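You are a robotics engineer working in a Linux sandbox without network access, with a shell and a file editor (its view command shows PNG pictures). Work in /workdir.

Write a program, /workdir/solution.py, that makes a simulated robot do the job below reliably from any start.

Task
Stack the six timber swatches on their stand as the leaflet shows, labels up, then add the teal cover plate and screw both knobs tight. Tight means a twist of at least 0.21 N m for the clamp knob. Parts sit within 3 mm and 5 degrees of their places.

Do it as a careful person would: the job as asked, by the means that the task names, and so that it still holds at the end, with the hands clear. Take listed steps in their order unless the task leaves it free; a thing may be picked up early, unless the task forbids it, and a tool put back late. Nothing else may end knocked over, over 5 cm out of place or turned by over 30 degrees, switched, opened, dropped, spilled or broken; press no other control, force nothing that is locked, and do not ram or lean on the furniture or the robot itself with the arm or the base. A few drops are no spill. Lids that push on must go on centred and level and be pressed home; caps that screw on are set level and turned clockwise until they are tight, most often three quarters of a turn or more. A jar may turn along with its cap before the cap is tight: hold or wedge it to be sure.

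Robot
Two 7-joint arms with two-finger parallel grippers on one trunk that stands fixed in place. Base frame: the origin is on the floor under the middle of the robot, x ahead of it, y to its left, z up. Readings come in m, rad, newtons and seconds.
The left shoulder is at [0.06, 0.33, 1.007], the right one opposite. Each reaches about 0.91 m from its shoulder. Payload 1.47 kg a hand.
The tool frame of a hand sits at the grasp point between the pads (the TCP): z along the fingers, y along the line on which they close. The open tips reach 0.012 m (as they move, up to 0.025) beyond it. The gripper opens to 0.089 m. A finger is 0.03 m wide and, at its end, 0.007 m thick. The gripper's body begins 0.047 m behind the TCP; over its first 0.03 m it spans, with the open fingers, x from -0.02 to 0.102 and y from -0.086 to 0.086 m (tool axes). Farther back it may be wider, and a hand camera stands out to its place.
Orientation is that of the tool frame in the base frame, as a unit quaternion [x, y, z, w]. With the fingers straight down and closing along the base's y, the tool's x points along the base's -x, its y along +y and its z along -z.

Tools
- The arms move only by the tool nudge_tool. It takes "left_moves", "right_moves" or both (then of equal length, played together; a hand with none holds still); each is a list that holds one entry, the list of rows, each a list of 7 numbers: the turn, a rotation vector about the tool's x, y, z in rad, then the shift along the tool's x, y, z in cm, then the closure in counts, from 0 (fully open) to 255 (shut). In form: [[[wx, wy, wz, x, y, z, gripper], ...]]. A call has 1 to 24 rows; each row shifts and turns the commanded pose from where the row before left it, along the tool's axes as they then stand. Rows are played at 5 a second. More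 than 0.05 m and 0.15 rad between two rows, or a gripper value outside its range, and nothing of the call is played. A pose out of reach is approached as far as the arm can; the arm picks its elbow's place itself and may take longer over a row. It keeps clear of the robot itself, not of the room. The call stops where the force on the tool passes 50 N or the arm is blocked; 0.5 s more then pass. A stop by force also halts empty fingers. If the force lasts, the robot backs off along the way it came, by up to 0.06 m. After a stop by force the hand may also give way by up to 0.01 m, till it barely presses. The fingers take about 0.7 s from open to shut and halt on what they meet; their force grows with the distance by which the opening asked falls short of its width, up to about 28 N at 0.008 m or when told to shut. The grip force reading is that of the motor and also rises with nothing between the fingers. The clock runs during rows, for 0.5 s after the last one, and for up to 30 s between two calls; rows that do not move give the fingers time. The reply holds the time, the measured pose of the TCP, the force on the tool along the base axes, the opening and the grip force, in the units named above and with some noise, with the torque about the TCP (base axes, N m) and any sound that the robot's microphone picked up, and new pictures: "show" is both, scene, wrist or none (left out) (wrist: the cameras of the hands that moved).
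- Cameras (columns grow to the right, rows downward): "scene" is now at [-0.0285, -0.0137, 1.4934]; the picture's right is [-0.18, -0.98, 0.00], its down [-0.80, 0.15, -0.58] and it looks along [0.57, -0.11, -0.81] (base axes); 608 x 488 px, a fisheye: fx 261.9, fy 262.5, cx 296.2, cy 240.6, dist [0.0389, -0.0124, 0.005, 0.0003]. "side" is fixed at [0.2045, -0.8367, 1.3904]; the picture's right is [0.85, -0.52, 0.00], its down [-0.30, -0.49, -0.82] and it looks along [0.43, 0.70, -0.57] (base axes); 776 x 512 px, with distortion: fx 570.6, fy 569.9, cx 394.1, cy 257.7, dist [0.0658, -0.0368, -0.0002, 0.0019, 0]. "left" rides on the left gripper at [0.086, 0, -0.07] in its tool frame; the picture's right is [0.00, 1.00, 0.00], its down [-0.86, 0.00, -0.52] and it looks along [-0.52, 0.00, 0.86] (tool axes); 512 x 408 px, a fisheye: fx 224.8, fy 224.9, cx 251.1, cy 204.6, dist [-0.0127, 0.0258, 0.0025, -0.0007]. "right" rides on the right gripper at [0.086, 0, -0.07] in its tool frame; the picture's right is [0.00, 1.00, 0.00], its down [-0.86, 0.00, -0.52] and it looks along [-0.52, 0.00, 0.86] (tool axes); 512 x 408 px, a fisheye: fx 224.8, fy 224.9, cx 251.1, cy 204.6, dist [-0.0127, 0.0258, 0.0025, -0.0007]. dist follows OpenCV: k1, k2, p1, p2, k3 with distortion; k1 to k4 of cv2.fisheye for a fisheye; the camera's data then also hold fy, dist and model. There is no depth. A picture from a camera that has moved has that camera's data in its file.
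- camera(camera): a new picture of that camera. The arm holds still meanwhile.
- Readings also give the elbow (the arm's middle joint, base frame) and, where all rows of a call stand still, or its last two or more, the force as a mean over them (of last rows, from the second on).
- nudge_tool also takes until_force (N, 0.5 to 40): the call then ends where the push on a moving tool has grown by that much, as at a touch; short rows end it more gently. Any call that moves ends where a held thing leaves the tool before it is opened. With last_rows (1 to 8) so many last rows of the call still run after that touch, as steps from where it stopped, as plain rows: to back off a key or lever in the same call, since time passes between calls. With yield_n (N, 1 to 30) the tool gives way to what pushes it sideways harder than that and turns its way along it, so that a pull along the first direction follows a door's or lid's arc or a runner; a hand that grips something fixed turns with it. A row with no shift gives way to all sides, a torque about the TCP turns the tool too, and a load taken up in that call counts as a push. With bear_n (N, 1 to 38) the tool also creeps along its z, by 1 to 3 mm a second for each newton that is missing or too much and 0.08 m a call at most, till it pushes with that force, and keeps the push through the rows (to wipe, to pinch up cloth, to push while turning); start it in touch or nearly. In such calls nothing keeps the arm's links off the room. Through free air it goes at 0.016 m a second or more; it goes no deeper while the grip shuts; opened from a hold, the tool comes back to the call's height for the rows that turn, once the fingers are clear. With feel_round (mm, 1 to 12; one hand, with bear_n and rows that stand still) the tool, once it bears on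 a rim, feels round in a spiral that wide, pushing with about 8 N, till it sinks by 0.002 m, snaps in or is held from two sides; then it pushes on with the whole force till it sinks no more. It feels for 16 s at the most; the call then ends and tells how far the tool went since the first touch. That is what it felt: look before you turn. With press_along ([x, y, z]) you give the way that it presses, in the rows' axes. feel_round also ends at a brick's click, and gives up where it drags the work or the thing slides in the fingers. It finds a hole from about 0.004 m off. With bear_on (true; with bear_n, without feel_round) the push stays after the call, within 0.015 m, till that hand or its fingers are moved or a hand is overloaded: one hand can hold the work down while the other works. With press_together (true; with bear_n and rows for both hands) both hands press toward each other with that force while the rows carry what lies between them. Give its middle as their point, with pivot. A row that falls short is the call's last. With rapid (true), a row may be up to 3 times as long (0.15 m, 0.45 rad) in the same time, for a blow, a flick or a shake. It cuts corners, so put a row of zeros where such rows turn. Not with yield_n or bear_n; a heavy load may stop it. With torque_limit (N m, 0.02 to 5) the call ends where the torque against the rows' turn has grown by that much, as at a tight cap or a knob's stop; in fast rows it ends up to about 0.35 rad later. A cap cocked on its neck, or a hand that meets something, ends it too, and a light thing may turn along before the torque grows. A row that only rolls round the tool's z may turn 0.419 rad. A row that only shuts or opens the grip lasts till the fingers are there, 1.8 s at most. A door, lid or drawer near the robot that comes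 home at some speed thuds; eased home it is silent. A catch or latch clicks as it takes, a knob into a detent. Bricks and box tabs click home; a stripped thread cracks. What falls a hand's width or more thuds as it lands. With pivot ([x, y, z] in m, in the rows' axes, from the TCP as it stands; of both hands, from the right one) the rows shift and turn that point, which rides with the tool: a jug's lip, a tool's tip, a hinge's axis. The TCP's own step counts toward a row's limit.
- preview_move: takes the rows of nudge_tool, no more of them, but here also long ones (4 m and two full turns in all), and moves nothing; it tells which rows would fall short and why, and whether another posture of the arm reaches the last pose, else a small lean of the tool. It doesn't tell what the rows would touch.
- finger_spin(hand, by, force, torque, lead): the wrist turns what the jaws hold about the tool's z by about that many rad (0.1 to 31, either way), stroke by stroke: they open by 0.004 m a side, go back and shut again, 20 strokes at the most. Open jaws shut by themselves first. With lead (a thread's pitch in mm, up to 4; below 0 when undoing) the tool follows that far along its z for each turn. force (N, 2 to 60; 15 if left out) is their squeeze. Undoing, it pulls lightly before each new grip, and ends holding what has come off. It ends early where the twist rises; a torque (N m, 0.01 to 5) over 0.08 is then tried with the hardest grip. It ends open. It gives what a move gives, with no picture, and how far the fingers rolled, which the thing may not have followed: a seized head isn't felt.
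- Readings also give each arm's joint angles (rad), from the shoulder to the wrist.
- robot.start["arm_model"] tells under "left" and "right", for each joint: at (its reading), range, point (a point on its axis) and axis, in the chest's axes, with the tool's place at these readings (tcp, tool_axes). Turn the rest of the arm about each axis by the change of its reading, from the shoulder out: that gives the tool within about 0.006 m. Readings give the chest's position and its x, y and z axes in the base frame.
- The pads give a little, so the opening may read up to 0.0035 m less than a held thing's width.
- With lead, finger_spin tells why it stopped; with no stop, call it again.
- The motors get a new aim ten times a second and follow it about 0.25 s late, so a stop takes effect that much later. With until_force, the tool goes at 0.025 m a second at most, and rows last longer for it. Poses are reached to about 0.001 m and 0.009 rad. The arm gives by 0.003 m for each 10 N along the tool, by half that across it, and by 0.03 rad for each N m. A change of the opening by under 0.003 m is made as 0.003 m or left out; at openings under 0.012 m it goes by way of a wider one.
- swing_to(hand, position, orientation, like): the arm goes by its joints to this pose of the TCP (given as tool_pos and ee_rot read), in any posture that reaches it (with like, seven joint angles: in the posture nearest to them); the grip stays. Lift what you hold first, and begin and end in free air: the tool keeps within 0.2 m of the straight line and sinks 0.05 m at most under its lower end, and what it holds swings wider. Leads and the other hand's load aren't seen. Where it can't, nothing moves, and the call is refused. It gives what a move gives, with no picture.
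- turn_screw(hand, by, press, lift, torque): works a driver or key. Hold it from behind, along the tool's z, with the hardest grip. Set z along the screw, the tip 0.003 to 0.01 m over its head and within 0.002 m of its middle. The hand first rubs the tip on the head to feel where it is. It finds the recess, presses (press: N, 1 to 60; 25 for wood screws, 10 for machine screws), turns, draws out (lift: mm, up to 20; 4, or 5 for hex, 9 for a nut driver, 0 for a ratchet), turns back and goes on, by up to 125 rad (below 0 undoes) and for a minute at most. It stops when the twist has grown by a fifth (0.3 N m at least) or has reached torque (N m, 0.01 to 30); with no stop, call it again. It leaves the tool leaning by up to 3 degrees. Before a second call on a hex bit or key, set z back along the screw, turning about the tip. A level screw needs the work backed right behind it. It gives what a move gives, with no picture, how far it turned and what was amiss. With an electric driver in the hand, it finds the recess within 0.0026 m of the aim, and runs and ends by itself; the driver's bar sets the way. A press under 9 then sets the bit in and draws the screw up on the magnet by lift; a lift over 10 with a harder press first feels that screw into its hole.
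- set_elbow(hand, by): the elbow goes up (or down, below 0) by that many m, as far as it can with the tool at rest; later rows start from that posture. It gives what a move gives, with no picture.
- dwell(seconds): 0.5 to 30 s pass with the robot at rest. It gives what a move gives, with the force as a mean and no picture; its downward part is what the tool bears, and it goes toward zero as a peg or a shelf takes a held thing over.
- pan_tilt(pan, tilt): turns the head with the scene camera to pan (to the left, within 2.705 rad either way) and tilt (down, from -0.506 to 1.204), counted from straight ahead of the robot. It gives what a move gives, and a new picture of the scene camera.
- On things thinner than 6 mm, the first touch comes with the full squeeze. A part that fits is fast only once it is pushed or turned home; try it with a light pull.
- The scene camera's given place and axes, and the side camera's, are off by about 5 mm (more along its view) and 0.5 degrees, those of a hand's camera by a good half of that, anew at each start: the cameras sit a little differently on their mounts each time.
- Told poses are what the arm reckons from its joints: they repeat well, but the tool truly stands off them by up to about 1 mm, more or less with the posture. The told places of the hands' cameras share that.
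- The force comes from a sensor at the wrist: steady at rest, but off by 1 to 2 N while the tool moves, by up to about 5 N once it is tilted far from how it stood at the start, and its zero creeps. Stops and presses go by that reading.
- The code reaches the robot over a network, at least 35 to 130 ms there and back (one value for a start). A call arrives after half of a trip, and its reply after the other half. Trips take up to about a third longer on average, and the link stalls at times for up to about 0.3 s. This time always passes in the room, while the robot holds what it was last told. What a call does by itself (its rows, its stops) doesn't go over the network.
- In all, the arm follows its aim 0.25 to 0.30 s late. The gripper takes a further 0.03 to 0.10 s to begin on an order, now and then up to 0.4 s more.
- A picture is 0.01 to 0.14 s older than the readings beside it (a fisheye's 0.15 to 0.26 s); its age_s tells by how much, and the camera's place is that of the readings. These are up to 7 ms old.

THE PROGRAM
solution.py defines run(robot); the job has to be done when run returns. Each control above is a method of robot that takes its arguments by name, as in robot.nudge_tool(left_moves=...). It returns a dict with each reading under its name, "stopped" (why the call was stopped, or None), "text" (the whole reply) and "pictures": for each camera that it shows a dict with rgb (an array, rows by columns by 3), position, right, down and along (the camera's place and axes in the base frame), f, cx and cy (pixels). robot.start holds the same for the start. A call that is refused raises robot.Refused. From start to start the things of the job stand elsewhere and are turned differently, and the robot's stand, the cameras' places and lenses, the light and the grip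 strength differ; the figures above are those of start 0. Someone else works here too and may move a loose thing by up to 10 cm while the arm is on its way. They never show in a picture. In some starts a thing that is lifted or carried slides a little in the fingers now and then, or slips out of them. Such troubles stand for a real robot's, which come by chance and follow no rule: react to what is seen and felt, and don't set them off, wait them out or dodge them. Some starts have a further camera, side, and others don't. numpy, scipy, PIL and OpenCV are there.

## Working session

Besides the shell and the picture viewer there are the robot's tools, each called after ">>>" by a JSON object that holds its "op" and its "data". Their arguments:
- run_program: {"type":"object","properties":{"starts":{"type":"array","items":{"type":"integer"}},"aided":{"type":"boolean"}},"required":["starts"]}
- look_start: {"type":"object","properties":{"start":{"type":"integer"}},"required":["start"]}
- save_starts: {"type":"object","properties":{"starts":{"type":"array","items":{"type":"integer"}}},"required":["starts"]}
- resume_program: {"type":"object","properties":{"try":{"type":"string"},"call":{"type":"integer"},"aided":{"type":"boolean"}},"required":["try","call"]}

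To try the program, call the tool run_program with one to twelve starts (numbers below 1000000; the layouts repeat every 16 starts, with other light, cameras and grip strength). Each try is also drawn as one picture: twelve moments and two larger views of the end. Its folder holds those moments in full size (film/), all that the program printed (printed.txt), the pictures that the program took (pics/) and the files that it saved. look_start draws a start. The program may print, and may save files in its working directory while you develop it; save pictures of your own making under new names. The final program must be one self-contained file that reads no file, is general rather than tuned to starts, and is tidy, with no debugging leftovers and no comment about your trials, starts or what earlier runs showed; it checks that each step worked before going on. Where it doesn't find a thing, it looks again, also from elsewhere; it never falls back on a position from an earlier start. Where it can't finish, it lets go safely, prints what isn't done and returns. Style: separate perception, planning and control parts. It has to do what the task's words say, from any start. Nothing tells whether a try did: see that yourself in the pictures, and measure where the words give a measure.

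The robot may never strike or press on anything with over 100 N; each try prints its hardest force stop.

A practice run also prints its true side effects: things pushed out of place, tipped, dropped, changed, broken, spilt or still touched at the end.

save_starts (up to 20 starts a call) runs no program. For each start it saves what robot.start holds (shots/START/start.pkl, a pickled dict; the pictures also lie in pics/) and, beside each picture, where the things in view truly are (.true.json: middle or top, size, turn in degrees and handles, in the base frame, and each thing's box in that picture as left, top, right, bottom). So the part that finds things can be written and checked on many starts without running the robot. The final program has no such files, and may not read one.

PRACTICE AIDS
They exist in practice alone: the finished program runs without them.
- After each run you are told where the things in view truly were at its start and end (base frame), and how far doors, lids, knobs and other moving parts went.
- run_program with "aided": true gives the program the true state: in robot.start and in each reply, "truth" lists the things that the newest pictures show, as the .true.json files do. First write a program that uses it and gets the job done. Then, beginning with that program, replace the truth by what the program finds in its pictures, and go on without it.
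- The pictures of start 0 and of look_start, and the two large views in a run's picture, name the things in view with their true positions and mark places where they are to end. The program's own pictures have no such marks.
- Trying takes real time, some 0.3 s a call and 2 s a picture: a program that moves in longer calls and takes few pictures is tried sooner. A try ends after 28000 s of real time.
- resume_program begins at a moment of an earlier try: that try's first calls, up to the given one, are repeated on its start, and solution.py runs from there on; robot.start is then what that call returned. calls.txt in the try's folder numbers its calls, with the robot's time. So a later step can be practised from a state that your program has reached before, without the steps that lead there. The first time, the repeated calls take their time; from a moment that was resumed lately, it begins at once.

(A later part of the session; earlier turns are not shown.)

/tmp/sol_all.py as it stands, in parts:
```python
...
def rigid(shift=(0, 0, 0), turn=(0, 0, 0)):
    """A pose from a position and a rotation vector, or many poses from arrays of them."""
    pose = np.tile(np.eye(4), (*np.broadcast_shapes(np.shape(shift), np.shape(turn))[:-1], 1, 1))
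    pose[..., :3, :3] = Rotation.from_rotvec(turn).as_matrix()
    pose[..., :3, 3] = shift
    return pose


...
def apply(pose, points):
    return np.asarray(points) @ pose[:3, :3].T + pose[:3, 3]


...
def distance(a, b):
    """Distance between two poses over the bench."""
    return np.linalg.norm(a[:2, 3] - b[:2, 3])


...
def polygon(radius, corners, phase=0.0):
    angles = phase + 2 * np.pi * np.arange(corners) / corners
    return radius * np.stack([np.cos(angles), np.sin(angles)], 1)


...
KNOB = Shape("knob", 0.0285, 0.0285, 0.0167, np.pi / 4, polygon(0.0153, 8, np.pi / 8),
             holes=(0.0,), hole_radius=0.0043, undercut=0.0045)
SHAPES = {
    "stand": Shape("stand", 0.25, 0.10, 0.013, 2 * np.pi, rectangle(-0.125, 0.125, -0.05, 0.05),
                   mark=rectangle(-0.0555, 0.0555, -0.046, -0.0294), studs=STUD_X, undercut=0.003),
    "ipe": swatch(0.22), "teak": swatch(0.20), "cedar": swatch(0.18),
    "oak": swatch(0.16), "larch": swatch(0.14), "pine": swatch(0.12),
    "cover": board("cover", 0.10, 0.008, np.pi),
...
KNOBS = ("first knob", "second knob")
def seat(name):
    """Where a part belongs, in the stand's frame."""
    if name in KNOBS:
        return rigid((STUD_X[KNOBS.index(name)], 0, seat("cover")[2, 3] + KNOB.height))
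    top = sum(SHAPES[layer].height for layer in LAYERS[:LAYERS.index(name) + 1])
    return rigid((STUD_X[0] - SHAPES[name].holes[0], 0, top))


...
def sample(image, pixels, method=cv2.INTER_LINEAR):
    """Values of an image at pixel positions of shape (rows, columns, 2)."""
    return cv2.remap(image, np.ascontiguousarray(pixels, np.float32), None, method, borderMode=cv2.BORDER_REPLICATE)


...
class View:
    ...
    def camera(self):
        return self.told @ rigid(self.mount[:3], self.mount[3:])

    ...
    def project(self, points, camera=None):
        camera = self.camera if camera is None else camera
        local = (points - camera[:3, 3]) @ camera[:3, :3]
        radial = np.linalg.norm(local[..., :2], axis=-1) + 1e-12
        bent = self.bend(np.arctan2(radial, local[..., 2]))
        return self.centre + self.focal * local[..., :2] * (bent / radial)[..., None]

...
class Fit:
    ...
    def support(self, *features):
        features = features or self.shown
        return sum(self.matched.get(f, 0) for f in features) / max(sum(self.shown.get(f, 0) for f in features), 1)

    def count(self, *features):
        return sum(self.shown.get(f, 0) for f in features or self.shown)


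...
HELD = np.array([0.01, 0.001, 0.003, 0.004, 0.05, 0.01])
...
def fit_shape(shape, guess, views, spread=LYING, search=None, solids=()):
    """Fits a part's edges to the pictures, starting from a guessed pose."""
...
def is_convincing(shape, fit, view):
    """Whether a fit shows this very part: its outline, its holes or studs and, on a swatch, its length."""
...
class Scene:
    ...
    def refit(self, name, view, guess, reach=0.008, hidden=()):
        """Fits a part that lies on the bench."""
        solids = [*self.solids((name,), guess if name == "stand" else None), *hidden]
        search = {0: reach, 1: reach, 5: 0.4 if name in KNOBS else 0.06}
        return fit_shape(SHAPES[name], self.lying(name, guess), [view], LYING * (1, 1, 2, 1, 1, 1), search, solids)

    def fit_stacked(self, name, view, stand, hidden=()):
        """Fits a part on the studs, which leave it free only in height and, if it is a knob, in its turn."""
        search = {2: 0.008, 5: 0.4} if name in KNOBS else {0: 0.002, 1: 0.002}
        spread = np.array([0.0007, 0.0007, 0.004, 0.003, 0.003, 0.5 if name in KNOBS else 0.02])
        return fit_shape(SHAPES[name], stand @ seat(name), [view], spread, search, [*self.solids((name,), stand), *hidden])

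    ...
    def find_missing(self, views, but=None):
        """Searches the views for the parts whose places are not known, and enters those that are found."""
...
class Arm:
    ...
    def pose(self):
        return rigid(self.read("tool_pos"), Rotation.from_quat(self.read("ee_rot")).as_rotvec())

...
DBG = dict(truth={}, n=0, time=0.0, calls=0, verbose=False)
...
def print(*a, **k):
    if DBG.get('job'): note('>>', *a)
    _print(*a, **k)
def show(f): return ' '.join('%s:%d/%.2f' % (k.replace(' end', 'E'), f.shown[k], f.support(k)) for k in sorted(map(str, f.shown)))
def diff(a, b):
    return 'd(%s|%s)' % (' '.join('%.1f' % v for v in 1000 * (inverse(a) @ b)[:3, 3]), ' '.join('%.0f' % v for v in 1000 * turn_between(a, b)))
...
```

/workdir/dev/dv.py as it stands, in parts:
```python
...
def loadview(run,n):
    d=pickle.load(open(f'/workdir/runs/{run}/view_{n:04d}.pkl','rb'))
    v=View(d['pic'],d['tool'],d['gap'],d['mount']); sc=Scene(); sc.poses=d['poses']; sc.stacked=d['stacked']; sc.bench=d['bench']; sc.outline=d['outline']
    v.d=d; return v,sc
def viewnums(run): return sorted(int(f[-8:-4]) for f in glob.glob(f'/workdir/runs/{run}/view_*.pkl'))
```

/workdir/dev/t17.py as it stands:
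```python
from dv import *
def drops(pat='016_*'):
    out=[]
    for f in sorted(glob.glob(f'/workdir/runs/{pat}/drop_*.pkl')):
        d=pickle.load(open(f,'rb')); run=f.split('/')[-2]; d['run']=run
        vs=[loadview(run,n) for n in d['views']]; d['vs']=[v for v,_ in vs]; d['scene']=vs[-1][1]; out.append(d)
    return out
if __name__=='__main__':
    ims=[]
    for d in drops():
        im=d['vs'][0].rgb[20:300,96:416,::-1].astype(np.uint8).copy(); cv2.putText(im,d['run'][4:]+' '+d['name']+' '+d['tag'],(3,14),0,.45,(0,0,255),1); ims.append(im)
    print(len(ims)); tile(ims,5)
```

View /workdir/start0/pics/000_side.png

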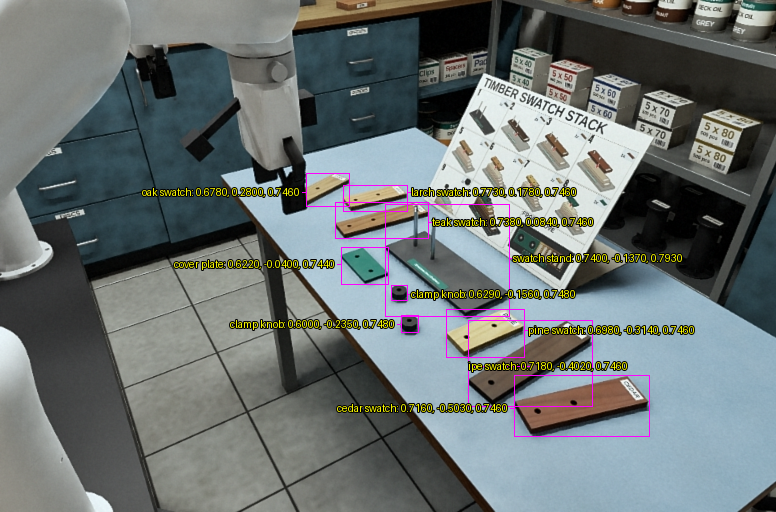

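```bash
cd /workdir/dev; cat > t21.py <<'EOF'
from dv import *
DBG['quiet']=True
rows=[]
for run in ['014_start%d'%i for i in range(100,108)]:
    for n in viewnums(run):
        v,sc=loadview(run,n)
        if not v.d['load']: continue
        name,lp=v.d['load']; sh=SHAPES[name]
        if v.gap<sh.width-.008: continue
        guess=v.tool@lp
        f=fit_shape(sh,guess,[v],HELD,{0:.006,2:.004,4:.06})
        feats=[k for k in f.shown if f.count(k)>=5]
        worst=min([f.support(k) for k in feats],default=0)
        lw=('hole','mark','label end','hole end')
        w=[]
        for dx in (-.03,-.012,.012,.03):
            g=fit_shape(sh,guess@rigid((dx,0,0)),[v],HELD,{0:.006,2:.004,4:.06})
            ft=[k for k in g.shown if g.count(k)>=5]
            w.append('%.2f/%.2f'%(min([g.support(k) for k in ft],default=0),g.support(*lw)))
        print(run[-3:],n,v.d['side'][0],name[:6].ljust(6),'z%.3f'%guess[2,3],'worst %.2f lw %d/%.2f'%(worst,f.count(*lw),f.support(*lw)),diff(guess,f.pose),show(f) if worst<.6 else '','| wrong',' '.join(w))
EOF
python t21.py > /tmp/t21.txt; wc -l /tmp/t21.txt; awk '$7<0.6' /tmp/t21.txt | cut -c1-230 | head -70
```

```text
196 /tmp/t21.txt
100 244 r oak    z0.851 worst 0.20 lw 63/0.86 d(0.0 -0.1 -0.4|0 3 -0) hole:32/0.97 holeE:10/0.20 labelE:10/1.00 mark:11/1.00 side:25/1.00 | wrong 0.16/0.17 0.14/0.36 0.13/0.37 0.00/0.13
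100 249 r oak    z0.850 worst 0.33 lw 63/0.86 d(-0.3 0.2 0.0|-0 1 0) hole:32/0.94 holeE:10/0.33 labelE:10/1.00 mark:11/1.00 side:24/1.00 | wrong 0.07/0.15 0.32/0.86 0.12/0.41 0.08/0.25
100 256 r oak    z0.851 worst 0.15 lw 63/0.87 d(0.1 -0.1 0.2|0 -1 2) hole:32/1.00 holeE:10/0.15 labelE:10/1.00 mark:11/1.00 side:25/1.00 | wrong 0.18/0.20 0.08/0.37 0.12/0.36 0.10/0.18
100 260 r oak    z0.850 worst 0.23 lw 63/0.86 d(0.2 0.2 0.2|-0 1 -3) hole:32/0.97 holeE:10/0.23 labelE:10/1.00 mark:11/1.00 side:24/1.00 | wrong 0.05/0.15 0.18/0.38 0.22/0.38 0.07/0.19
100 264 r oak    z0.850 worst 0.37 lw 63/0.87 d(0.0 -0.1 -0.4|-0 2 1) hole:32/0.94 holeE:10/0.37 labelE:10/1.00 mark:11/1.00 side:24/1.00 | wrong 0.04/0.20 0.18/0.38 0.09/0.37 0.03/0.16
101 406 r first  z0.872 worst 0.55 lw 16/0.55 d(0.2 0.2 0.6|0 -6 -0) hole:16/0.55 side:27/0.87 | wrong 0.14/0.19 0.49/0.49 0.18/0.18 0.40/0.40
104 181 l oak    z0.781 worst 0.55 lw 53/0.91 d(-0.1 -0.9 0.6|-0 3 -1) hole:32/1.00 labelE:10/1.00 mark:11/0.55 side:26/0.88 | wrong 0.00/0.02 0.15/0.35 0.00/0.41 0.00/0.06
104 389 r first  z0.877 worst 0.59 lw 16/0.59 d(0.4 -0.6 0.6|0 -10 0) hole:16/0.59 side:26/0.82 | wrong 0.13/0.19 0.59/0.59 0.60/0.60 0.12/0.12
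104 391 r first  z0.875 worst 0.45 lw 16/0.45 d(0.8 0.0 -0.0|1 -11 -1) hole:16/0.45 side:26/0.81 | wrong 0.00/0.00 0.14/0.25 0.42/0.42 0.35/0.35
105 108 r teak   z0.874 worst 0.02 lw 63/0.38 d(4.9 -0.1 1.0|-1 9 -2) hole:32/0.61 holeE:10/0.38 labelE:10/0.05 mark:11/0.02 side:49/0.69 | wrong 0.19/0.28 0.07/0.32 0.02/0.38 0.00/0.16
105 110 r teak   z0.871 worst 0.00 lw 63/0.27 d(3.7 -0.4 0.2|-0 -5 -1) hole:32/0.50 holeE:10/0.00 labelE:10/0.02 mark:11/0.07 side:49/0.70 | wrong 0.05/0.18 0.00/0.26 0.00/0.26 0.06/0.23
105 114 r teak   z0.864 worst 0.00 lw 63/0.26 d(3.2 -0.4 0.5|-1 -3 -1) hole:32/0.50 holeE:10/0.00 labelE:10/0.01 mark:11/0.02 side:49/0.71 | wrong 0.00/0.24 0.00/0.26 0.00/0.26 0.00/0.25
105 119 r teak   z0.864 worst 0.00 lw 63/0.26 d(3.3 -0.4 0.4|-0 -3 -2) hole:32/0.50 holeE:10/0.00 labelE:10/0.00 mark:11/0.00 side:49/0.72 | wrong 0.00/0.29 0.00/0.26 0.00/0.27 0.00/0.32
105 126 r teak   z0.864 worst 0.00 lw 63/0.29 d(3.5 -0.3 0.5|-0 -0 -2) hole:32/0.50 holeE:10/0.00 labelE:10/0.11 mark:11/0.08 side:49/0.72 | wrong 0.03/0.22 0.00/0.19 0.00/0.27 0.00/0.30
105 133 r teak   z0.864 worst 0.00 lw 63/0.27 d(3.0 -0.0 -0.0|0 -2 -3) hole:32/0.50 holeE:10/0.00 labelE:10/0.03 mark:11/0.05 side:50/0.70 | wrong 0.00/0.31 0.00/0.25 0.00/0.27 0.00/0.22
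105 137 r teak   z0.864 worst 0.00 lw 63/0.27 d(3.4 -0.5 0.2|-0 3 -2) hole:32/0.50 holeE:10/0.00 labelE:10/0.00 mark:11/0.08 side:49/0.72 | wrong 0.02/0.22 0.00/0.26 0.00/0.27 0.00/0.27
105 142 r teak   z0.863 worst 0.00 lw 63/0.28 d(3.7 -0.2 0.4|-0 5 -2) hole:32/0.50 holeE:10/0.00 labelE:10/0.10 mark:11/0.05 side:50/0.69 | wrong 0.00/0.27 0.00/0.27 0.00/0.27 0.03/0.26
105 147 r teak   z0.864 worst 0.00 lw 63/0.26 d(3.4 -0.3 0.4|-0 5 -2) hole:32/0.50 holeE:10/0.00 labelE:10/0.00 mark:11/0.04 side:49/0.73 | wrong 0.00/0.28 0.00/0.26 0.00/0.26 0.00/0.29
105 154 r teak   z0.863 worst 0.00 lw 63/0.26 d(4.1 -0.1 0.6|-0 8 -2) hole:32/0.50 holeE:10/0.00 labelE:10/0.04 mark:11/0.01 side:50/0.73 | wrong 0.02/0.18 0.00/0.26 0.00/0.26 0.09/0.34
105 159 r teak   z0.864 worst 0.00 lw 63/0.25 d(3.8 -0.4 0.4|-0 7 -3) hole:32/0.50 holeE:10/0.00 labelE:10/0.00 mark:11/0.00 side:49/0.71 | wrong 0.00/0.24 0.00/0.25 0.00/0.26 0.00/0.25
105 166 r teak   z0.864 worst 0.00 lw 63/0.26 d(3.9 -0.4 0.5|-0 11 -3) hole:32/0.50 holeE:10/0.00 labelE:10/0.00 mark:11/0.04 side:49/0.72 | wrong 0.00/0.22 0.00/0.26 0.00/0.26 0.00/0.28
105 170 r teak   z0.864 worst 0.00 lw 63/0.26 d(3.7 -0.2 0.6|-0 12 -3) hole:32/0.50 holeE:10/0.00 labelE:10/0.00 mark:11/0.06 side:50/0.71 | wrong 0.00/0.24 0.00/0.27 0.00/0.27 0.00/0.28
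105 174 r teak   z0.863 worst 0.00 lw 63/0.26 d(3.9 -0.2 0.5|-0 12 -3) hole:32/0.50 holeE:10/0.00 labelE:10/0.00 mark:11/0.05 side:50/0.71 | wrong 0.00/0.24 0.00/0.27 0.00/0.26 0.00/0.26
105 182 r teak   z0.872 worst 0.00 lw 63/0.28 d(3.6 -0.4 0.5|-0 12 -1) hole:32/0.50 holeE:10/0.00 labelE:10/0.07 mark:11/0.08 side:49/0.74 | wrong 0.08/0.21 0.00/0.28 0.00/0.28 0.05/0.18
105 186 r teak   z0.782 worst 0.00 lw 63/0.26 d(3.6 -0.3 0.9|-0 11 -2) hole:32/0.50 holeE:10/0.02 labelE:10/0.00 mark:11/0.02 side:49/0.65 | wrong 0.06/0.16 0.00/0.26 0.00/0.26 0.00/0.23
106 133 r teak   z0.873 worst 0.50 lw 63/0.89 d(-0.8 -0.7 -0.2|1 -2 -1) hole:32/1.00 holeE:10/0.80 labelE:10/0.50 mark:11/1.00 side:45/0.93 | wrong 0.17/0.29 0.40/0.87 0.16/0.69 0.00/0.21
106 429 r first  z0.874 worst 0.52 lw 16/0.52 d(0.4 0.1 -0.1|0 3 -2) hole:16/0.52 side:26/0.87 | wrong 0.19/0.19 0.38/0.38 0.60/0.60 0.46/0.46
106 509 r second z0.878 worst 0.59 lw 16/0.59 d(-0.2 -0.7 0.7|-0 -10 -0) hole:16/0.59 side:27/0.81 | wrong 0.19/0.19 0.59/0.59 0.52/0.52 0.13/0.13
107 146 r teak   z0.873 worst 0.40 lw 63/0.78 d(-0.6 0.2 1.4|-0 -15 0) hole:32/0.84 holeE:10/1.00 labelE:10/0.40 mark:11/0.73 side:50/0.89 | wrong 0.06/0.17 0.80/0.97 0.27/0.52 0.05/0.20
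```

```bash
cd /workdir/dev; grep -v '^105' /tmp/t21.txt | awk '{split($9,a,"/"); print a[2], $1,$2,$3,$4,$5,$6,$9}' | sort -n | head -24; echo; grep cover /tmp/t21.txt | cut -c1-200 | head -14; grep -E 'first|second' /tmp/t21.txt | cut -c1-200 | head; python t19.py
```

```text
0.45 104 391 r first z0.875 worst 16/0.45
0.52 106 429 r first z0.874 worst 16/0.52
0.55 101 406 r first z0.872 worst 16/0.55
0.59 104 389 r first z0.877 worst 16/0.59
0.59 106 509 r second z0.878 worst 16/0.59
0.60 106 427 r first z0.877 worst 16/0.60
0.61 100 48 r first z0.785 worst 16/0.61
0.62 101 485 r second z0.876 worst 16/0.62
0.62 101 487 r second z0.874 worst 16/0.62
0.68 103 344 r first z0.875 worst 16/0.68
0.68 106 249 r oak z0.874 worst 53/0.68
0.75 103 419 r second z0.877 worst 16/0.75
0.75 103 421 r second z0.873 worst 16/0.75
0.75 104 202 r oak z0.873 worst 53/0.75
0.77 103 342 r first z0.878 worst 16/0.77
0.77 106 392 r cover z0.847 worst 62/0.77
0.78 107 146 r teak z0.873 worst 63/0.78
0.79 106 387 r cover z0.866 worst 62/0.79
0.80 106 511 r second z0.875 worst 16/0.80
0.82 101 404 r first z0.875 worst 16/0.82
0.82 106 404 r cover z0.847 worst 62/0.82
0.85 103 322 r cover z0.865 worst 62/0.85
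0.86 100 244 r oak z0.851 worst 63/0.86
0.86 100 249 r oak z0.850 worst 63/0.86

100 32 r cover  z0.778 worst 0.91 lw 62/0.95 d(-0.8 -0.2 -0.3|1 4 1)  | wrong 0.00/0.18 0.28/0.47 0.03/0.28 0.00/0.17
101 34 r cover  z0.777 worst 0.93 lw 62/0.98 d(-0.5 -0.3 -0.2|1 -0 -8)  | wrong 0.00/0.23 0.38/0.52 0.31/0.47 0.15/0.24
101 369 r cover  z0.868 worst 0.87 lw 62/0.93 d(-0.4 -0.5 -0.4|-1 5 -2)  | wrong 0.00/0.28 0.48/0.63 0.05/0.40 0.17/0.18
101 371 r cover  z0.866 worst 0.90 lw 62/0.93 d(0.0 -0.0 -0.2|0 1 -0)  | wrong 0.00/0.29 0.50/0.61 0.27/0.39 0.20/0.29
103 31 r cover  z0.778 worst 0.82 lw 62/0.94 d(-0.6 -0.4 -0.7|0 -2 -5)  | wrong 0.10/0.24 0.35/0.51 0.28/0.55 0.24/0.29
103 320 r cover  z0.869 worst 0.80 lw 62/0.90 d(-0.5 -0.8 -1.2|1 6 0)  | wrong 0.20/0.24 0.42/0.54 0.14/0.45 0.29/0.29
103 322 r cover  z0.865 worst 0.80 lw 62/0.85 d(0.0 0.2 0.4|1 -2 -1)  | wrong 0.00/0.28 0.39/0.55 0.31/0.44 0.22/0.41
104 42 l cover  z0.777 worst 1.00 lw 52/1.00 d(0.4 0.3 -0.6|-1 -5 -4)  | wrong 0.00/0.10 0.00/0.17 0.00/0.22 0.00/0.07
104 349 r cover  z0.868 worst 0.87 lw 62/0.92 d(0.3 -0.6 -0.7|1 1 -3)  | wrong 0.00/0.27 0.57/0.64 0.46/0.66 0.25/0.25
104 351 r cover  z0.864 worst 0.81 lw 62/0.90 d(0.1 0.2 0.6|0 -5 -1)  | wrong 0.00/0.25 0.48/0.63 0.36/0.46 0.26/0.35
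105 33 r cover  z0.780 worst 0.97 lw 62/0.98 d(-0.9 -0.2 -0.5|1 -0 -1)  | wrong 0.00/0.23 0.30/0.48 0.25/0.45 0.00/0.19
106 31 r cover  z0.778 worst 0.94 lw 62/0.96 d(-0.6 -0.4 -0.3|1 0 -3)  | wrong 0.20/0.28 0.39/0.52 0.23/0.42 0.35/0.52
106 385 r cover  z0.869 worst 0.75 lw 62/0.87 d(-0.2 -0.4 -1.0|-0 -1 -7)  | wrong 0.01/0.34 0.49/0.66 0.13/0.43 0.38/0.39
106 387 r cover  z0.866 worst 0.70 lw 62/0.79 d(0.2 -0.3 0.5|-1 -3 2)  | wrong 0.01/0.48 0.49/0.59 0.28/0.50 0.31/0.49
100 48 r first  z0.785 worst 0.61 lw 16/0.61 d(0.1 -0.1 1.2|-0 6 1)  | wrong 0.22/0.26 0.61/0.61 0.18/0.18 0.22/0.41
100 63 r second z0.786 worst 0.84 lw 16/1.00 d(-0.1 -0.2 1.0|-0 8 -0)  | wrong 0.27/0.46 0.84/1.00 0.33/0.33 0.21/0.28
101 51 r first  z0.785 worst 0.94 lw 16/0.94 d(0.2 -0.2 0.7|-0 5 -1)  | wrong 0.00/0.00 0.28/0.36 0.23/0.27 0.10/0.86
101 70 r second z0.785 worst 0.96 lw 16/1.00 d(-0.1 -0.6 1.3|-0 -2 -0)  | wrong 0.25/0.25 0.96/1.00 0.37/0.37 0.18/0.23
101 404 r first  z0.875 worst 0.82 lw 16/0.82 d(-0.2 -0.6 0.5|0 -1 -0)  | wrong 0.16/0.19 0.82/0.82 0.09/0.09 0.18/0.19
101 406 r first  z0.872 worst 0.55 lw 16/0.55 d(0.2 0.2 0.6|0 -6 -0) hole:16/0.55 side:27/0.87 | wrong 0.14/0.19 0.49/0.49 0.18/0.18 0.40/0.40
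101 485 r second z0.876 worst 0.62 lw 16/0.62 d(-0.2 -0.5 0.8|0 3 1)  | wrong 0.19/0.19 0.62/0.62 0.33/0.33 0.19/0.19
101 487 r second z0.874 worst 0.62 lw 16/0.62 d(1.0 0.0 0.8|-0 -8 0)  | wrong 0.50/0.81 0.34/0.44 0.31/0.31 0.27/0.27
103 342 r first  z0.878 worst 0.77 lw 16/0.77 d(-0.8 -0.6 0.5|-0 -5 -0)  | wrong 0.19/0.19 0.77/0.77 0.27/0.27 0.15/0.21
103 344 r first  z0.875 worst 0.68 lw 16/0.68 d(0.7 -0.0 0.4|-0 -12 -0)  | wrong 0.19/0.19 0.67/0.69 0.45/0.80 0.34/0.57
    d(2.0 -0.3 -14.5|-3140 23 -56) hole:96/1.00 holeE:30/1.00 mark:33/1.00 side:144/0.98
016_start0 cedar err [ 0.3 -0.9  0.4] tilt 1.0 0 t 1.1 3.3 [0 0] agree 0.1219 0.0808
016_start0 first knob err [0.6 0.3 1. ] tilt 180.0 180 t 1.0 1.7 [0 0] agree 0.6187 0.2451
016_start1 first knob err [ 0.6 -0.7  0.7] tilt 90.0 90 t 0.9 1.7 [0 0] agree 0.7052 0.1762
    d(0.9 0.2 -6.9|-3056 10 -10) hole:96/1.00 holeE:20/0.90 labelE:30/1.00 side:62/0.98
016_start1 cover err [ 0.2 -0.   0.5] tilt 11.0 12 t 0.8 1.8 [0 0] agree 0.8133 0.0016
    d(2.7 -0.3 -7.6|2971 -14 21) hole:96/1.00 holeE:30/1.00 labelE:46/0.91 side:320/0.92
016_start1 teak err [0.  0.1 1.1] tilt 143.0 37 t 1.0 3.7 [0 0] agree 0.787 0.1416
    d(-1.6 0.5 5.4|69 -186 -3132) hole:96/1.00 holeE:30/1.00 mark:33/1.00 side:144/0.99
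016_start10 cedar err [-0.8 -1.3 -0.4] tilt 0.0 0 t 1.1 3.2 [0 0] agree 0.4467 0.0734
016_start10 first knob err [  34.9 -111.1   20.5] tilt 90.0 90 t 1.0 1.7 [0 0] agree 0.2156 0.2041
    d(1.9 3.5 -12.6|-3121 -25 -1) hole:32/0.71 holeE:30/0.97 labelE:10/1.00 mark:11/0.20 side:222/0.98
016_start10 oak err [-0.7 -1.2 -1.7] tilt 90.0 90 t 1.0 3.0 [0 0] agree 0.8482 0.0753
016_start5 first knob err [0.3 0.2 1. ] tilt 180.0 180 t 1.0 1.7 [0 0] agree 0.6386 0.2207
016_start6 first knob err [-0.2 -1.1  0.8] tilt 90.0 90 t 0.9 1.7 [0 0] agree 0.6514 0.2365
    d(0.6 -0.0 -8.6|-3136 3 -15) hole:96/0.99 holeE:30/0.70 labelE:30/1.00 side:60/1.00
016_start6 cover err [-0.1  0.2  0.9] tilt 11.0 12 t 0.8 1.8 [0 0] agree 0.918 0.0022
016_start8 first knob err [ 1.1 -0.8  0.5] tilt 180.0 180 t 0.9 1.7 [0 0] agree 0.5634 0.279
    d(-0.4 0.5 -9.3|-3114 7 -1) hole:96/0.97 holeE:30/0.70 labelE:30/1.00 side:80/1.00
016_start8 cover err [ 0.4 -0.5  0.3] tilt 12.0 13 t 0.8 1.8 [0 0] agree 0.8965 0.0098
    d(2.9 -2.8 -0.3|-4 20 3135) hole:32/0.75 holeE:30/1.00 labelE:20/1.00 side:222/0.99
016_start8 oak err [ 0.9 -1.4  0.9] tilt 90.0 90 t 0.9 3.1 [0 0] agree 0.835 0.0933
```

```bash
cd /workdir/dev; mkdir -p old2; cp p*.py old2/; cat > t22.py <<'EOF'
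from t17 import *
DBG['quiet']=True
RING=np.pad(np.vstack([polygon(.006,12),polygon(.0075,12)]),((0,0),(0,1)))
def col(pose,v):
    c=sample(v.rgb,v.project(apply(pose,RING[None]))).mean((0,1))+6
    return np.log(c.max()/c.min()), c.mean()
print('fallen knobs')
for d in drops():
    if d['name'] not in KNOBS: continue
    sc=d['scene']; name=d['name']
    for v in d['vs']:
        import copy; s2=copy.deepcopy(sc); s2.find_missing([v])
        if name in s2.poses:
            f=sc.refit(name,v,s2.poses[name]); print(d['run'],'%.2f'%np.linalg.norm(v.camera[:3,3]-f.pose[:3,3]),show(f),np.round(col(f.pose,v),2))
st=[];on=[];bare=[]
for run in ['014_start%d'%i for i in range(100,108)]:
    for n in viewnums(run)[8:]:
        v,sc=loadview(run,n)
        if v.d['load']: continue
        for name in KNOBS:
            if name in sc.poses and np.linalg.norm(v.camera[:3,3]-sc.poses[name][:3,3])<.4:
                f=sc.refit(name,v,sc.poses[name])
                if is_convincing(KNOB,f,v): st.append((np.linalg.norm(v.camera[:3,3]-f.pose[:3,3]),f.support('side'),f.count('hole'),f.support('hole'),*col(f.pose,v)))
            if 'stand' in sc.poses and len(sc.stacked)>=7 and np.linalg.norm(v.camera[:3,3]-(sc.poses['stand']@seat(name))[:3,3])<.22:
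                f=sc.fit_stacked(name,v,sc.poses['stand']); home=sc.poses['stand']@seat(name)
                (on if name in sc.stacked else bare).append((int(run[-3:]),n,np.linalg.norm(v.camera[:3,3]-f.pose[:3,3]),f.count('side'),f.support('side'),f.support('hole'),*col(f.pose,v),1000*distance(f.pose,home),1000*(f.pose-home)[2,3]))
st=np.array(st)
for lo,hi in ((0,.2),(.2,.27),(.27,.33),(.33,.4)):
    m=(st[:,0]>lo)&(st[:,0]<hi); print(lo,hi,m.sum()); print(np.percentile(st[m],[0,5,50,95,100],axis=0).round(2))
print('on stud'); print(np.round(on,2)); print('bare'); print(np.round(bare,2))
EOF
python t22.py
```

```text
fallen knobs
016_start0 0.23 hole:16/0.38 side:21/0.90 [ 1.27 97.3 ]
016_start5 0.27 hole:16/0.31 side:24/0.88 [  0.68 138.83]
016_start5 0.24 hole:16/0.31 side:25/0.96 [  0.31 214.9 ]
016_start8 0.25 hole:16/0.19 side:27/1.00 [  0.84 167.62]
016_start8 0.24 hole:16/0.25 side:24/0.96 [  0.17 209.69]
0 0.2 25
[[  0.16   0.88  16.     0.94   0.01  37.26]
 [  0.16   0.89  16.     1.     0.01  38.03]
 [  0.18   1.    16.     1.     0.03  78.86]
 [  0.19   1.    16.     1.     0.05 134.71]
 [  0.2    1.    16.     1.     0.08 141.06]]
0.2 0.27 179
[[  0.2    0.78   6.     0.69   0.    15.23]
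 [  0.22   0.86  10.9    1.     0.01  30.33]
 [  0.25   1.    16.     1.     0.04  52.6 ]
 [  0.26   1.    16.     1.     0.09 123.42]
 [  0.27   1.    16.     1.     0.13 147.37]]
0.27 0.33 63
[[  0.27   0.73   9.     0.62   0.01  33.11]
 [  0.27   0.77  16.     0.88   0.02  39.95]
 [  0.3    0.96  16.     1.     0.03  56.11]
 [  0.33   1.    16.     1.     0.08 110.63]
 [  0.33   1.    16.     1.     0.14 141.4 ]]
0.33 0.4 34
[[  0.33   0.71  16.     0.56   0.01  40.15]
 [  0.33   0.72  16.     0.56   0.01  49.48]
 [  0.35   0.84  16.     1.     0.03  64.35]
 [  0.39   1.    16.     1.     0.13 129.53]
 [  0.4    1.    16.     1.     0.13 154.5 ]]
on stud
[[101.   416.     0.13  33.     0.82   0.77   0.03  33.43   0.88   7.04]
 [101.   441.     0.14  33.     0.71   0.81   0.03  42.16   0.83   0.15]
 [101.   496.     0.18  30.     0.97   0.88   0.05  98.88   0.26   0.58]
 [101.   496.     0.13  33.     0.78   1.     0.03  45.77   0.94   7.57]
 [101.   527.     0.18  33.     0.88   0.88   0.05  89.99   0.45   0.8 ]
 [101.   527.     0.14  33.     0.71   0.94   0.04  48.     0.98  -0.01]
 [101.   557.     0.18  30.     0.87   0.94   0.05 104.42   0.85   0.37]
 [101.   557.     0.15  33.     0.94   0.94   0.03 162.8    1.54  -0.77]
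 [101.   566.     0.18  21.     0.29   0.33   0.09  81.21   0.77  -4.8 ]
 [101.   566.     0.14  27.     0.3    0.45   0.03 156.8    1.89   5.7 ]
 [103.   352.     0.13  33.     0.83   1.     0.04  43.58   1.     7.21]
 [103.   377.     0.14  33.     0.81   0.94   0.03  53.25   1.06  -0.22]
 [103.   428.     0.18  33.     0.99   0.94   0.03  87.27   0.58   0.47]
 [103.   428.     0.13  33.     0.85   1.     0.03  51.02   0.87   7.33]
 [103.   455.     0.18  33.     0.94   1.     0.03  92.25   0.72   0.34]
 [103.   455.     0.14  33.     0.9    0.94   0.04  62.23   1.19  -0.68]
 [103.   476.     0.18  33.     0.87   0.94   0.03  99.71   0.57  -0.8 ]
 [103.   476.     0.14  24.     0.88   0.94   0.03 151.33   0.43  -1.17]
 [103.   485.     0.15  30.     0.93   1.     0.03  91.92   0.56  -1.36]
 [103.   485.     0.12  24.     0.88   1.     0.03 147.77   0.8   -1.75]
 [104.   401.     0.13  33.     0.85   0.86   0.07  27.34   1.14   7.1 ]
 [104.   426.     0.14  33.     0.74   0.88   0.08  32.88   0.35   0.8 ]
 [104.   428.     0.21  30.     0.9    0.88   0.04  68.92   0.36   0.32]
 [104.   430.     0.14  33.     0.63   0.93   0.07  33.63   0.46   1.09]
 [104.   432.     0.21  30.     0.93   0.88   0.04  75.83   0.18   0.38]
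 [104.   434.     0.14  33.     0.56   0.91   0.08  31.96   0.45   0.98]
 [104.   436.     0.21  30.     0.97   0.88   0.05  73.18   0.44   0.59]
 [104.   438.     0.14  33.     0.61   1.     0.07  33.66   0.53   0.53]
 [104.   440.     0.21  30.     0.97   0.81   0.04  73.41   0.25   0.74]
 [104.   442.     0.14  33.     0.51   1.     0.07  30.12   0.51   0.2 ]
 [104.   444.     0.21  30.     0.93   0.88   0.04  78.     0.5   -0.46]
 [104.   446.     0.14  33.     0.65   0.91   0.07  35.95   1.07   1.54]
 [104.   448.     0.21  30.     0.9    0.88   0.04  69.47   0.86   0.74]
 [104.   450.     0.14  33.     0.66   0.94   0.06  35.78   0.65   1.06]
 [104.   452.     0.21  30.     0.93   0.75   0.04  69.77   0.37   0.4 ]
 [104.   454.     0.14  33.     0.65   0.94   0.07  35.59   0.95   1.27]
 [104.   456.     0.21  30.     0.97   0.88   0.04  74.46   0.19   1.06]
 [104.   458.     0.14  33.     0.49   0.88   0.08  30.92   0.36   0.67]
 [104.   460.     0.21  30.     0.93   0.88   0.04  74.     0.06   0.5 ]
 [104.   462.     0.14  30.     0.73   0.94   0.07  33.19   0.6    1.24]
 [104.   471.     0.14  30.     0.64   0.88   0.08  32.38   0.67   0.51]
 [104.   473.     0.21  36.     0.94   0.75   0.05  75.95   0.38   0.48]
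 [104.   475.     0.14  24.     0.51   0.88   0.07  34.18   0.58   0.43]
 [104.   477.     0.21  36.     0.92   0.81   0.04  68.49   0.25   0.44]
 [104.   479.     0.14  33.     0.47   0.8    0.08  29.46   0.67   0.74]
 [104.   481.     0.21  30.     0.93   0.81   0.04  72.99   0.4    0.56]
 [104.   483.     0.14  30.     0.55   0.9    0.08  37.04   0.51   0.69]
 [104.   485.     0.21  30.     0.93   0.81   0.04  69.97   0.12   0.34]
 [104.   487.     0.14  30.     0.58   0.88   0.07  30.48   0.35   0.93]
 [104.   489.     0.21  36.     0.94   0.88   0.04  73.75   0.17   0.44]
 [104.   491.     0.14  30.     0.56   0.9    0.09  29.99   0.95   0.53]
 [104.   493.     0.21  36.     0.94   0.81   0.04  72.3    0.34   0.39]
 [104.   495.     0.14  30.     0.61   0.94   0.07  31.46   0.73   0.87]
 [104.   497.     0.21  30.     0.93   0.88   0.04  72.14   0.47   0.84]
 [104.   499.     0.14  30.     0.67   0.94   0.07  31.32   0.38   1.09]
 [104.   501.     0.21  30.     0.97   0.88   0.05  74.59   0.06   0.41]
 [104.   503.     0.14  30.     0.67   0.94   0.07  30.38   0.78   1.16]
 [104.   505.     0.21  36.     0.92   0.75   0.05  69.27   0.49   0.53]
 [104.   507.     0.14  30.     0.64   0.94   0.06  30.39   0.67   0.72]
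 [104.   509.     0.21  30.     0.97   0.94   0.04  70.98   0.13   0.51]
 [104.   511.     0.14  30.     0.56   0.94   0.07  32.38   0.51   0.68]
 [104.   513.     0.21  36.     0.92   0.81   0.05  71.24   0.2    0.36]
 [104.   515.     0.14  33.     0.58   1.     0.08  33.85   0.7    0.79]
 [104.   517.     0.21  36.     0.92   0.81   0.04  73.86   0.17   0.56]
 [104.   519.     0.14  30.     0.59   0.92   0.07  29.38   0.48   0.26]
 [106.   437.     0.13  33.     0.78   0.66   0.05  24.39   1.41   7.35]
 [106.   465.     0.13  33.     0.8    0.81   0.02  26.93   1.19  -0.2 ]
 [106.   521.     0.17  33.     0.88   0.94   0.03  84.71   0.96   0.11]
 [106.   521.     0.13  33.     0.88   0.62   0.01  34.25   1.25   7.28]
 [106.   549.     0.17  33.     0.91   1.     0.03  77.75   0.76   0.1 ]
 [106.   549.     0.13  30.     0.73   0.88   0.01  38.39   0.75   0.45]
 [106.   581.     0.17  33.     0.89   1.     0.02  86.01   0.45  -1.07]
 [106.   581.     0.14  33.     0.88   0.88   0.02 136.95   0.35  -1.52]
 [106.   590.     0.18  21.     0.2    0.01   0.19 182.5    0.55  -7.87]
 [106.   590.     0.14  24.     0.13   0.43   0.18 127.49   0.16  -3.06]]
bare
[[101.   379.     0.21  24.     0.25   0.94   0.41 126.17   0.21  -7.82]
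 [101.   379.     0.17  21.     0.     0.81   0.49 127.51   0.48  -5.02]
 [101.   382.     0.2    0.     0.     0.     0.62 149.24   0.     0.  ]
 [101.   391.     0.2    0.     0.     0.     0.02   6.32   0.     0.  ]
 [101.   394.     0.22   0.     0.     0.     0.15   6.33   0.     0.  ]
 [101.   416.     0.12  15.     0.29   0.94   0.49  48.95   0.26  -7.83]
 [101.   441.     0.12  15.     0.19   0.94   0.56  54.18   0.45  -6.23]
 [103.   330.     0.21  21.     0.1    0.62   0.42 118.16   0.36  -7.65]
 [103.   330.     0.17  24.     0.08   0.74   0.49 116.79   0.38  -5.28]
 [103.   333.     0.12   0.     0.     0.     0.04 109.83   0.     0.  ]
 [103.   333.     0.11   0.     0.     0.     0.14 136.83   0.     0.  ]
 [103.   352.     0.12  15.     0.2    0.8    0.54  48.33   0.67  -8.01]
 [103.   377.     0.12  15.     0.33   0.81   0.48  57.39   0.3   -8.38]
 [103.   409.     0.19   0.     0.     0.     0.18  65.08   0.     0.  ]
 [104.   359.     0.22  24.     0.26   0.44   0.35 113.7    0.81  -8.36]
 [104.   359.     0.17  21.     0.16   0.63   0.42 121.24   0.62  -4.29]
 [104.   362.     0.17  24.     0.15   0.69   0.37 106.62   0.16  -9.06]
 [104.   362.     0.13  21.     0.11   0.79   0.36 123.46   0.25  -5.34]
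 [104.   378.     0.12   0.     0.     0.     0.37  40.72   0.     0.  ]
 [104.   378.     0.13  33.     0.43   0.38   0.11 167.26   0.33   5.14]
 [104.   401.     0.12  18.     0.12   0.5    0.34  57.08   0.76  -7.69]
 [104.   426.     0.12  15.     0.19   0.56   0.4   53.22   0.86  -5.06]
 [104.   428.     0.17  21.     0.16   0.56   0.42 117.51   0.64  -4.18]
 [104.   430.     0.12  15.     0.31   0.81   0.39  53.82   0.92  -6.28]
 [104.   432.     0.17  21.     0.15   0.75   0.44 124.11   0.58  -4.78]
 [104.   434.     0.12  15.     0.19   0.75   0.4   48.8    0.61  -6.23]
 [104.   436.     0.17  24.     0.13   0.75   0.46 116.89   0.26  -4.39]
 [104.   438.     0.12  15.     0.27   0.69   0.38  48.7    0.78  -6.92]
 [104.   440.     0.17  21.     0.2    0.69   0.47 113.98   0.22  -4.08]
 [104.   442.     0.12  18.     0.18   0.69   0.4   42.98   1.33  -5.03]
 [104.   444.     0.17  21.     0.1    0.75   0.43 128.31   0.19  -5.34]
 [104.   446.     0.11  18.     0.33   0.69   0.46  43.84   1.1   -3.33]
 [104.   448.     0.17  24.     0.14   0.59   0.48 105.33   0.95  -4.48]
 [104.   450.     0.12  18.     0.22   0.56   0.42  46.23   0.82  -4.14]
 [104.   452.     0.17  21.     0.15   0.56   0.46 106.66   0.23  -4.8 ]
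 [104.   454.     0.11  18.     0.25   0.81   0.46  42.45   0.81  -1.96]
 [104.   456.     0.17  21.     0.14   0.69   0.45 120.22   0.27  -3.56]
 [104.   458.     0.12  18.     0.25   0.81   0.38  46.17   1.38  -6.33]
 [104.   460.     0.17  21.     0.16   0.42   0.46 120.17   1.29  -1.71]
 [104.   462.     0.12  18.     0.25   0.75   0.45  44.93   0.66  -6.37]
 [104.   471.     0.12  15.     0.17   0.69   0.4   49.24   1.15  -5.07]
 [104.   473.     0.17  24.     0.1    0.69   0.44 120.68   0.37  -4.31]
 [104.   475.     0.12  15.     0.2    0.69   0.39  52.56   0.8   -6.07]
 [104.   477.     0.17  24.     0.12   0.73   0.45 110.15   0.05  -4.56]
 [104.   479.     0.12  18.     0.14   0.56   0.39  48.47   0.76  -5.33]
 [104.   481.     0.17  24.     0.14   0.51   0.43 118.75   0.98  -3.56]
 [104.   483.     0.12  15.     0.14   0.69   0.34  62.96   0.73  -7.34]
 [104.   485.     0.17  21.     0.13   0.75   0.45 111.85   0.13  -4.69]
 [104.   487.     0.12  15.     0.19   0.62   0.37  51.98   0.87  -6.57]
 [104.   489.     0.17  24.     0.14   0.69   0.45 117.81   0.12  -4.51]
 [104.   491.     0.12  18.     0.17   0.81   0.4   47.95   1.07  -4.93]
 [104.   493.     0.17  24.     0.14   0.49   0.44 117.32   0.43  -4.41]
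 [104.   495.     0.12  15.     0.19   0.75   0.38  51.69   0.9   -5.91]
 [104.   497.     0.17  21.     0.11   0.44   0.46 112.63   0.9   -3.3 ]
 [104.   499.     0.12  15.     0.09   0.67   0.41  50.13   1.    -5.02]
 [104.   501.     0.17  21.     0.05   0.64   0.45 120.9    0.19  -4.12]
 [104.   503.     0.12  15.     0.19   0.75   0.39  49.57   0.84  -9.08]
 [104.   505.     0.17  24.     0.14   0.68   0.44 115.08   0.25  -4.58]
 [104.   507.     0.12  15.     0.17   0.66   0.38  51.27   0.9   -6.74]
 [104.   509.     0.17  24.     0.18   0.65   0.45 115.07   0.17  -4.46]
 [104.   511.     0.12  15.     0.18   0.5    0.37  54.59   0.83  -5.89]
 [104.   513.     0.17  24.     0.13   0.62   0.43 116.05   0.32  -4.74]
 [104.   515.     0.12  18.     0.15   0.75   0.41  53.52   1.06  -4.79]
 [104.   517.     0.17  21.     0.1    0.68   0.43 120.16   0.22  -4.34]
 [104.   519.     0.12  15.     0.24   0.69   0.39  52.21   0.57  -8.5 ]
 [106.   415.     0.21  21.     0.25   0.81   0.44 104.49   0.56  -7.69]
 [106.   415.     0.16  21.     0.06   0.75   0.54 102.62   0.23  -4.5 ]
 [106.   418.     0.15   0.     0.     0.     0.02   6.62   0.     0.  ]
 [106.   418.     0.11   0.     0.     0.     0.23 100.37   0.     0.  ]
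 [106.   437.     0.11  15.     0.42   0.75   0.44  47.49   1.21  -4.46]
 [106.   465.     0.11  18.     0.44   0.81   0.46  39.81   0.94  -6.81]]
```

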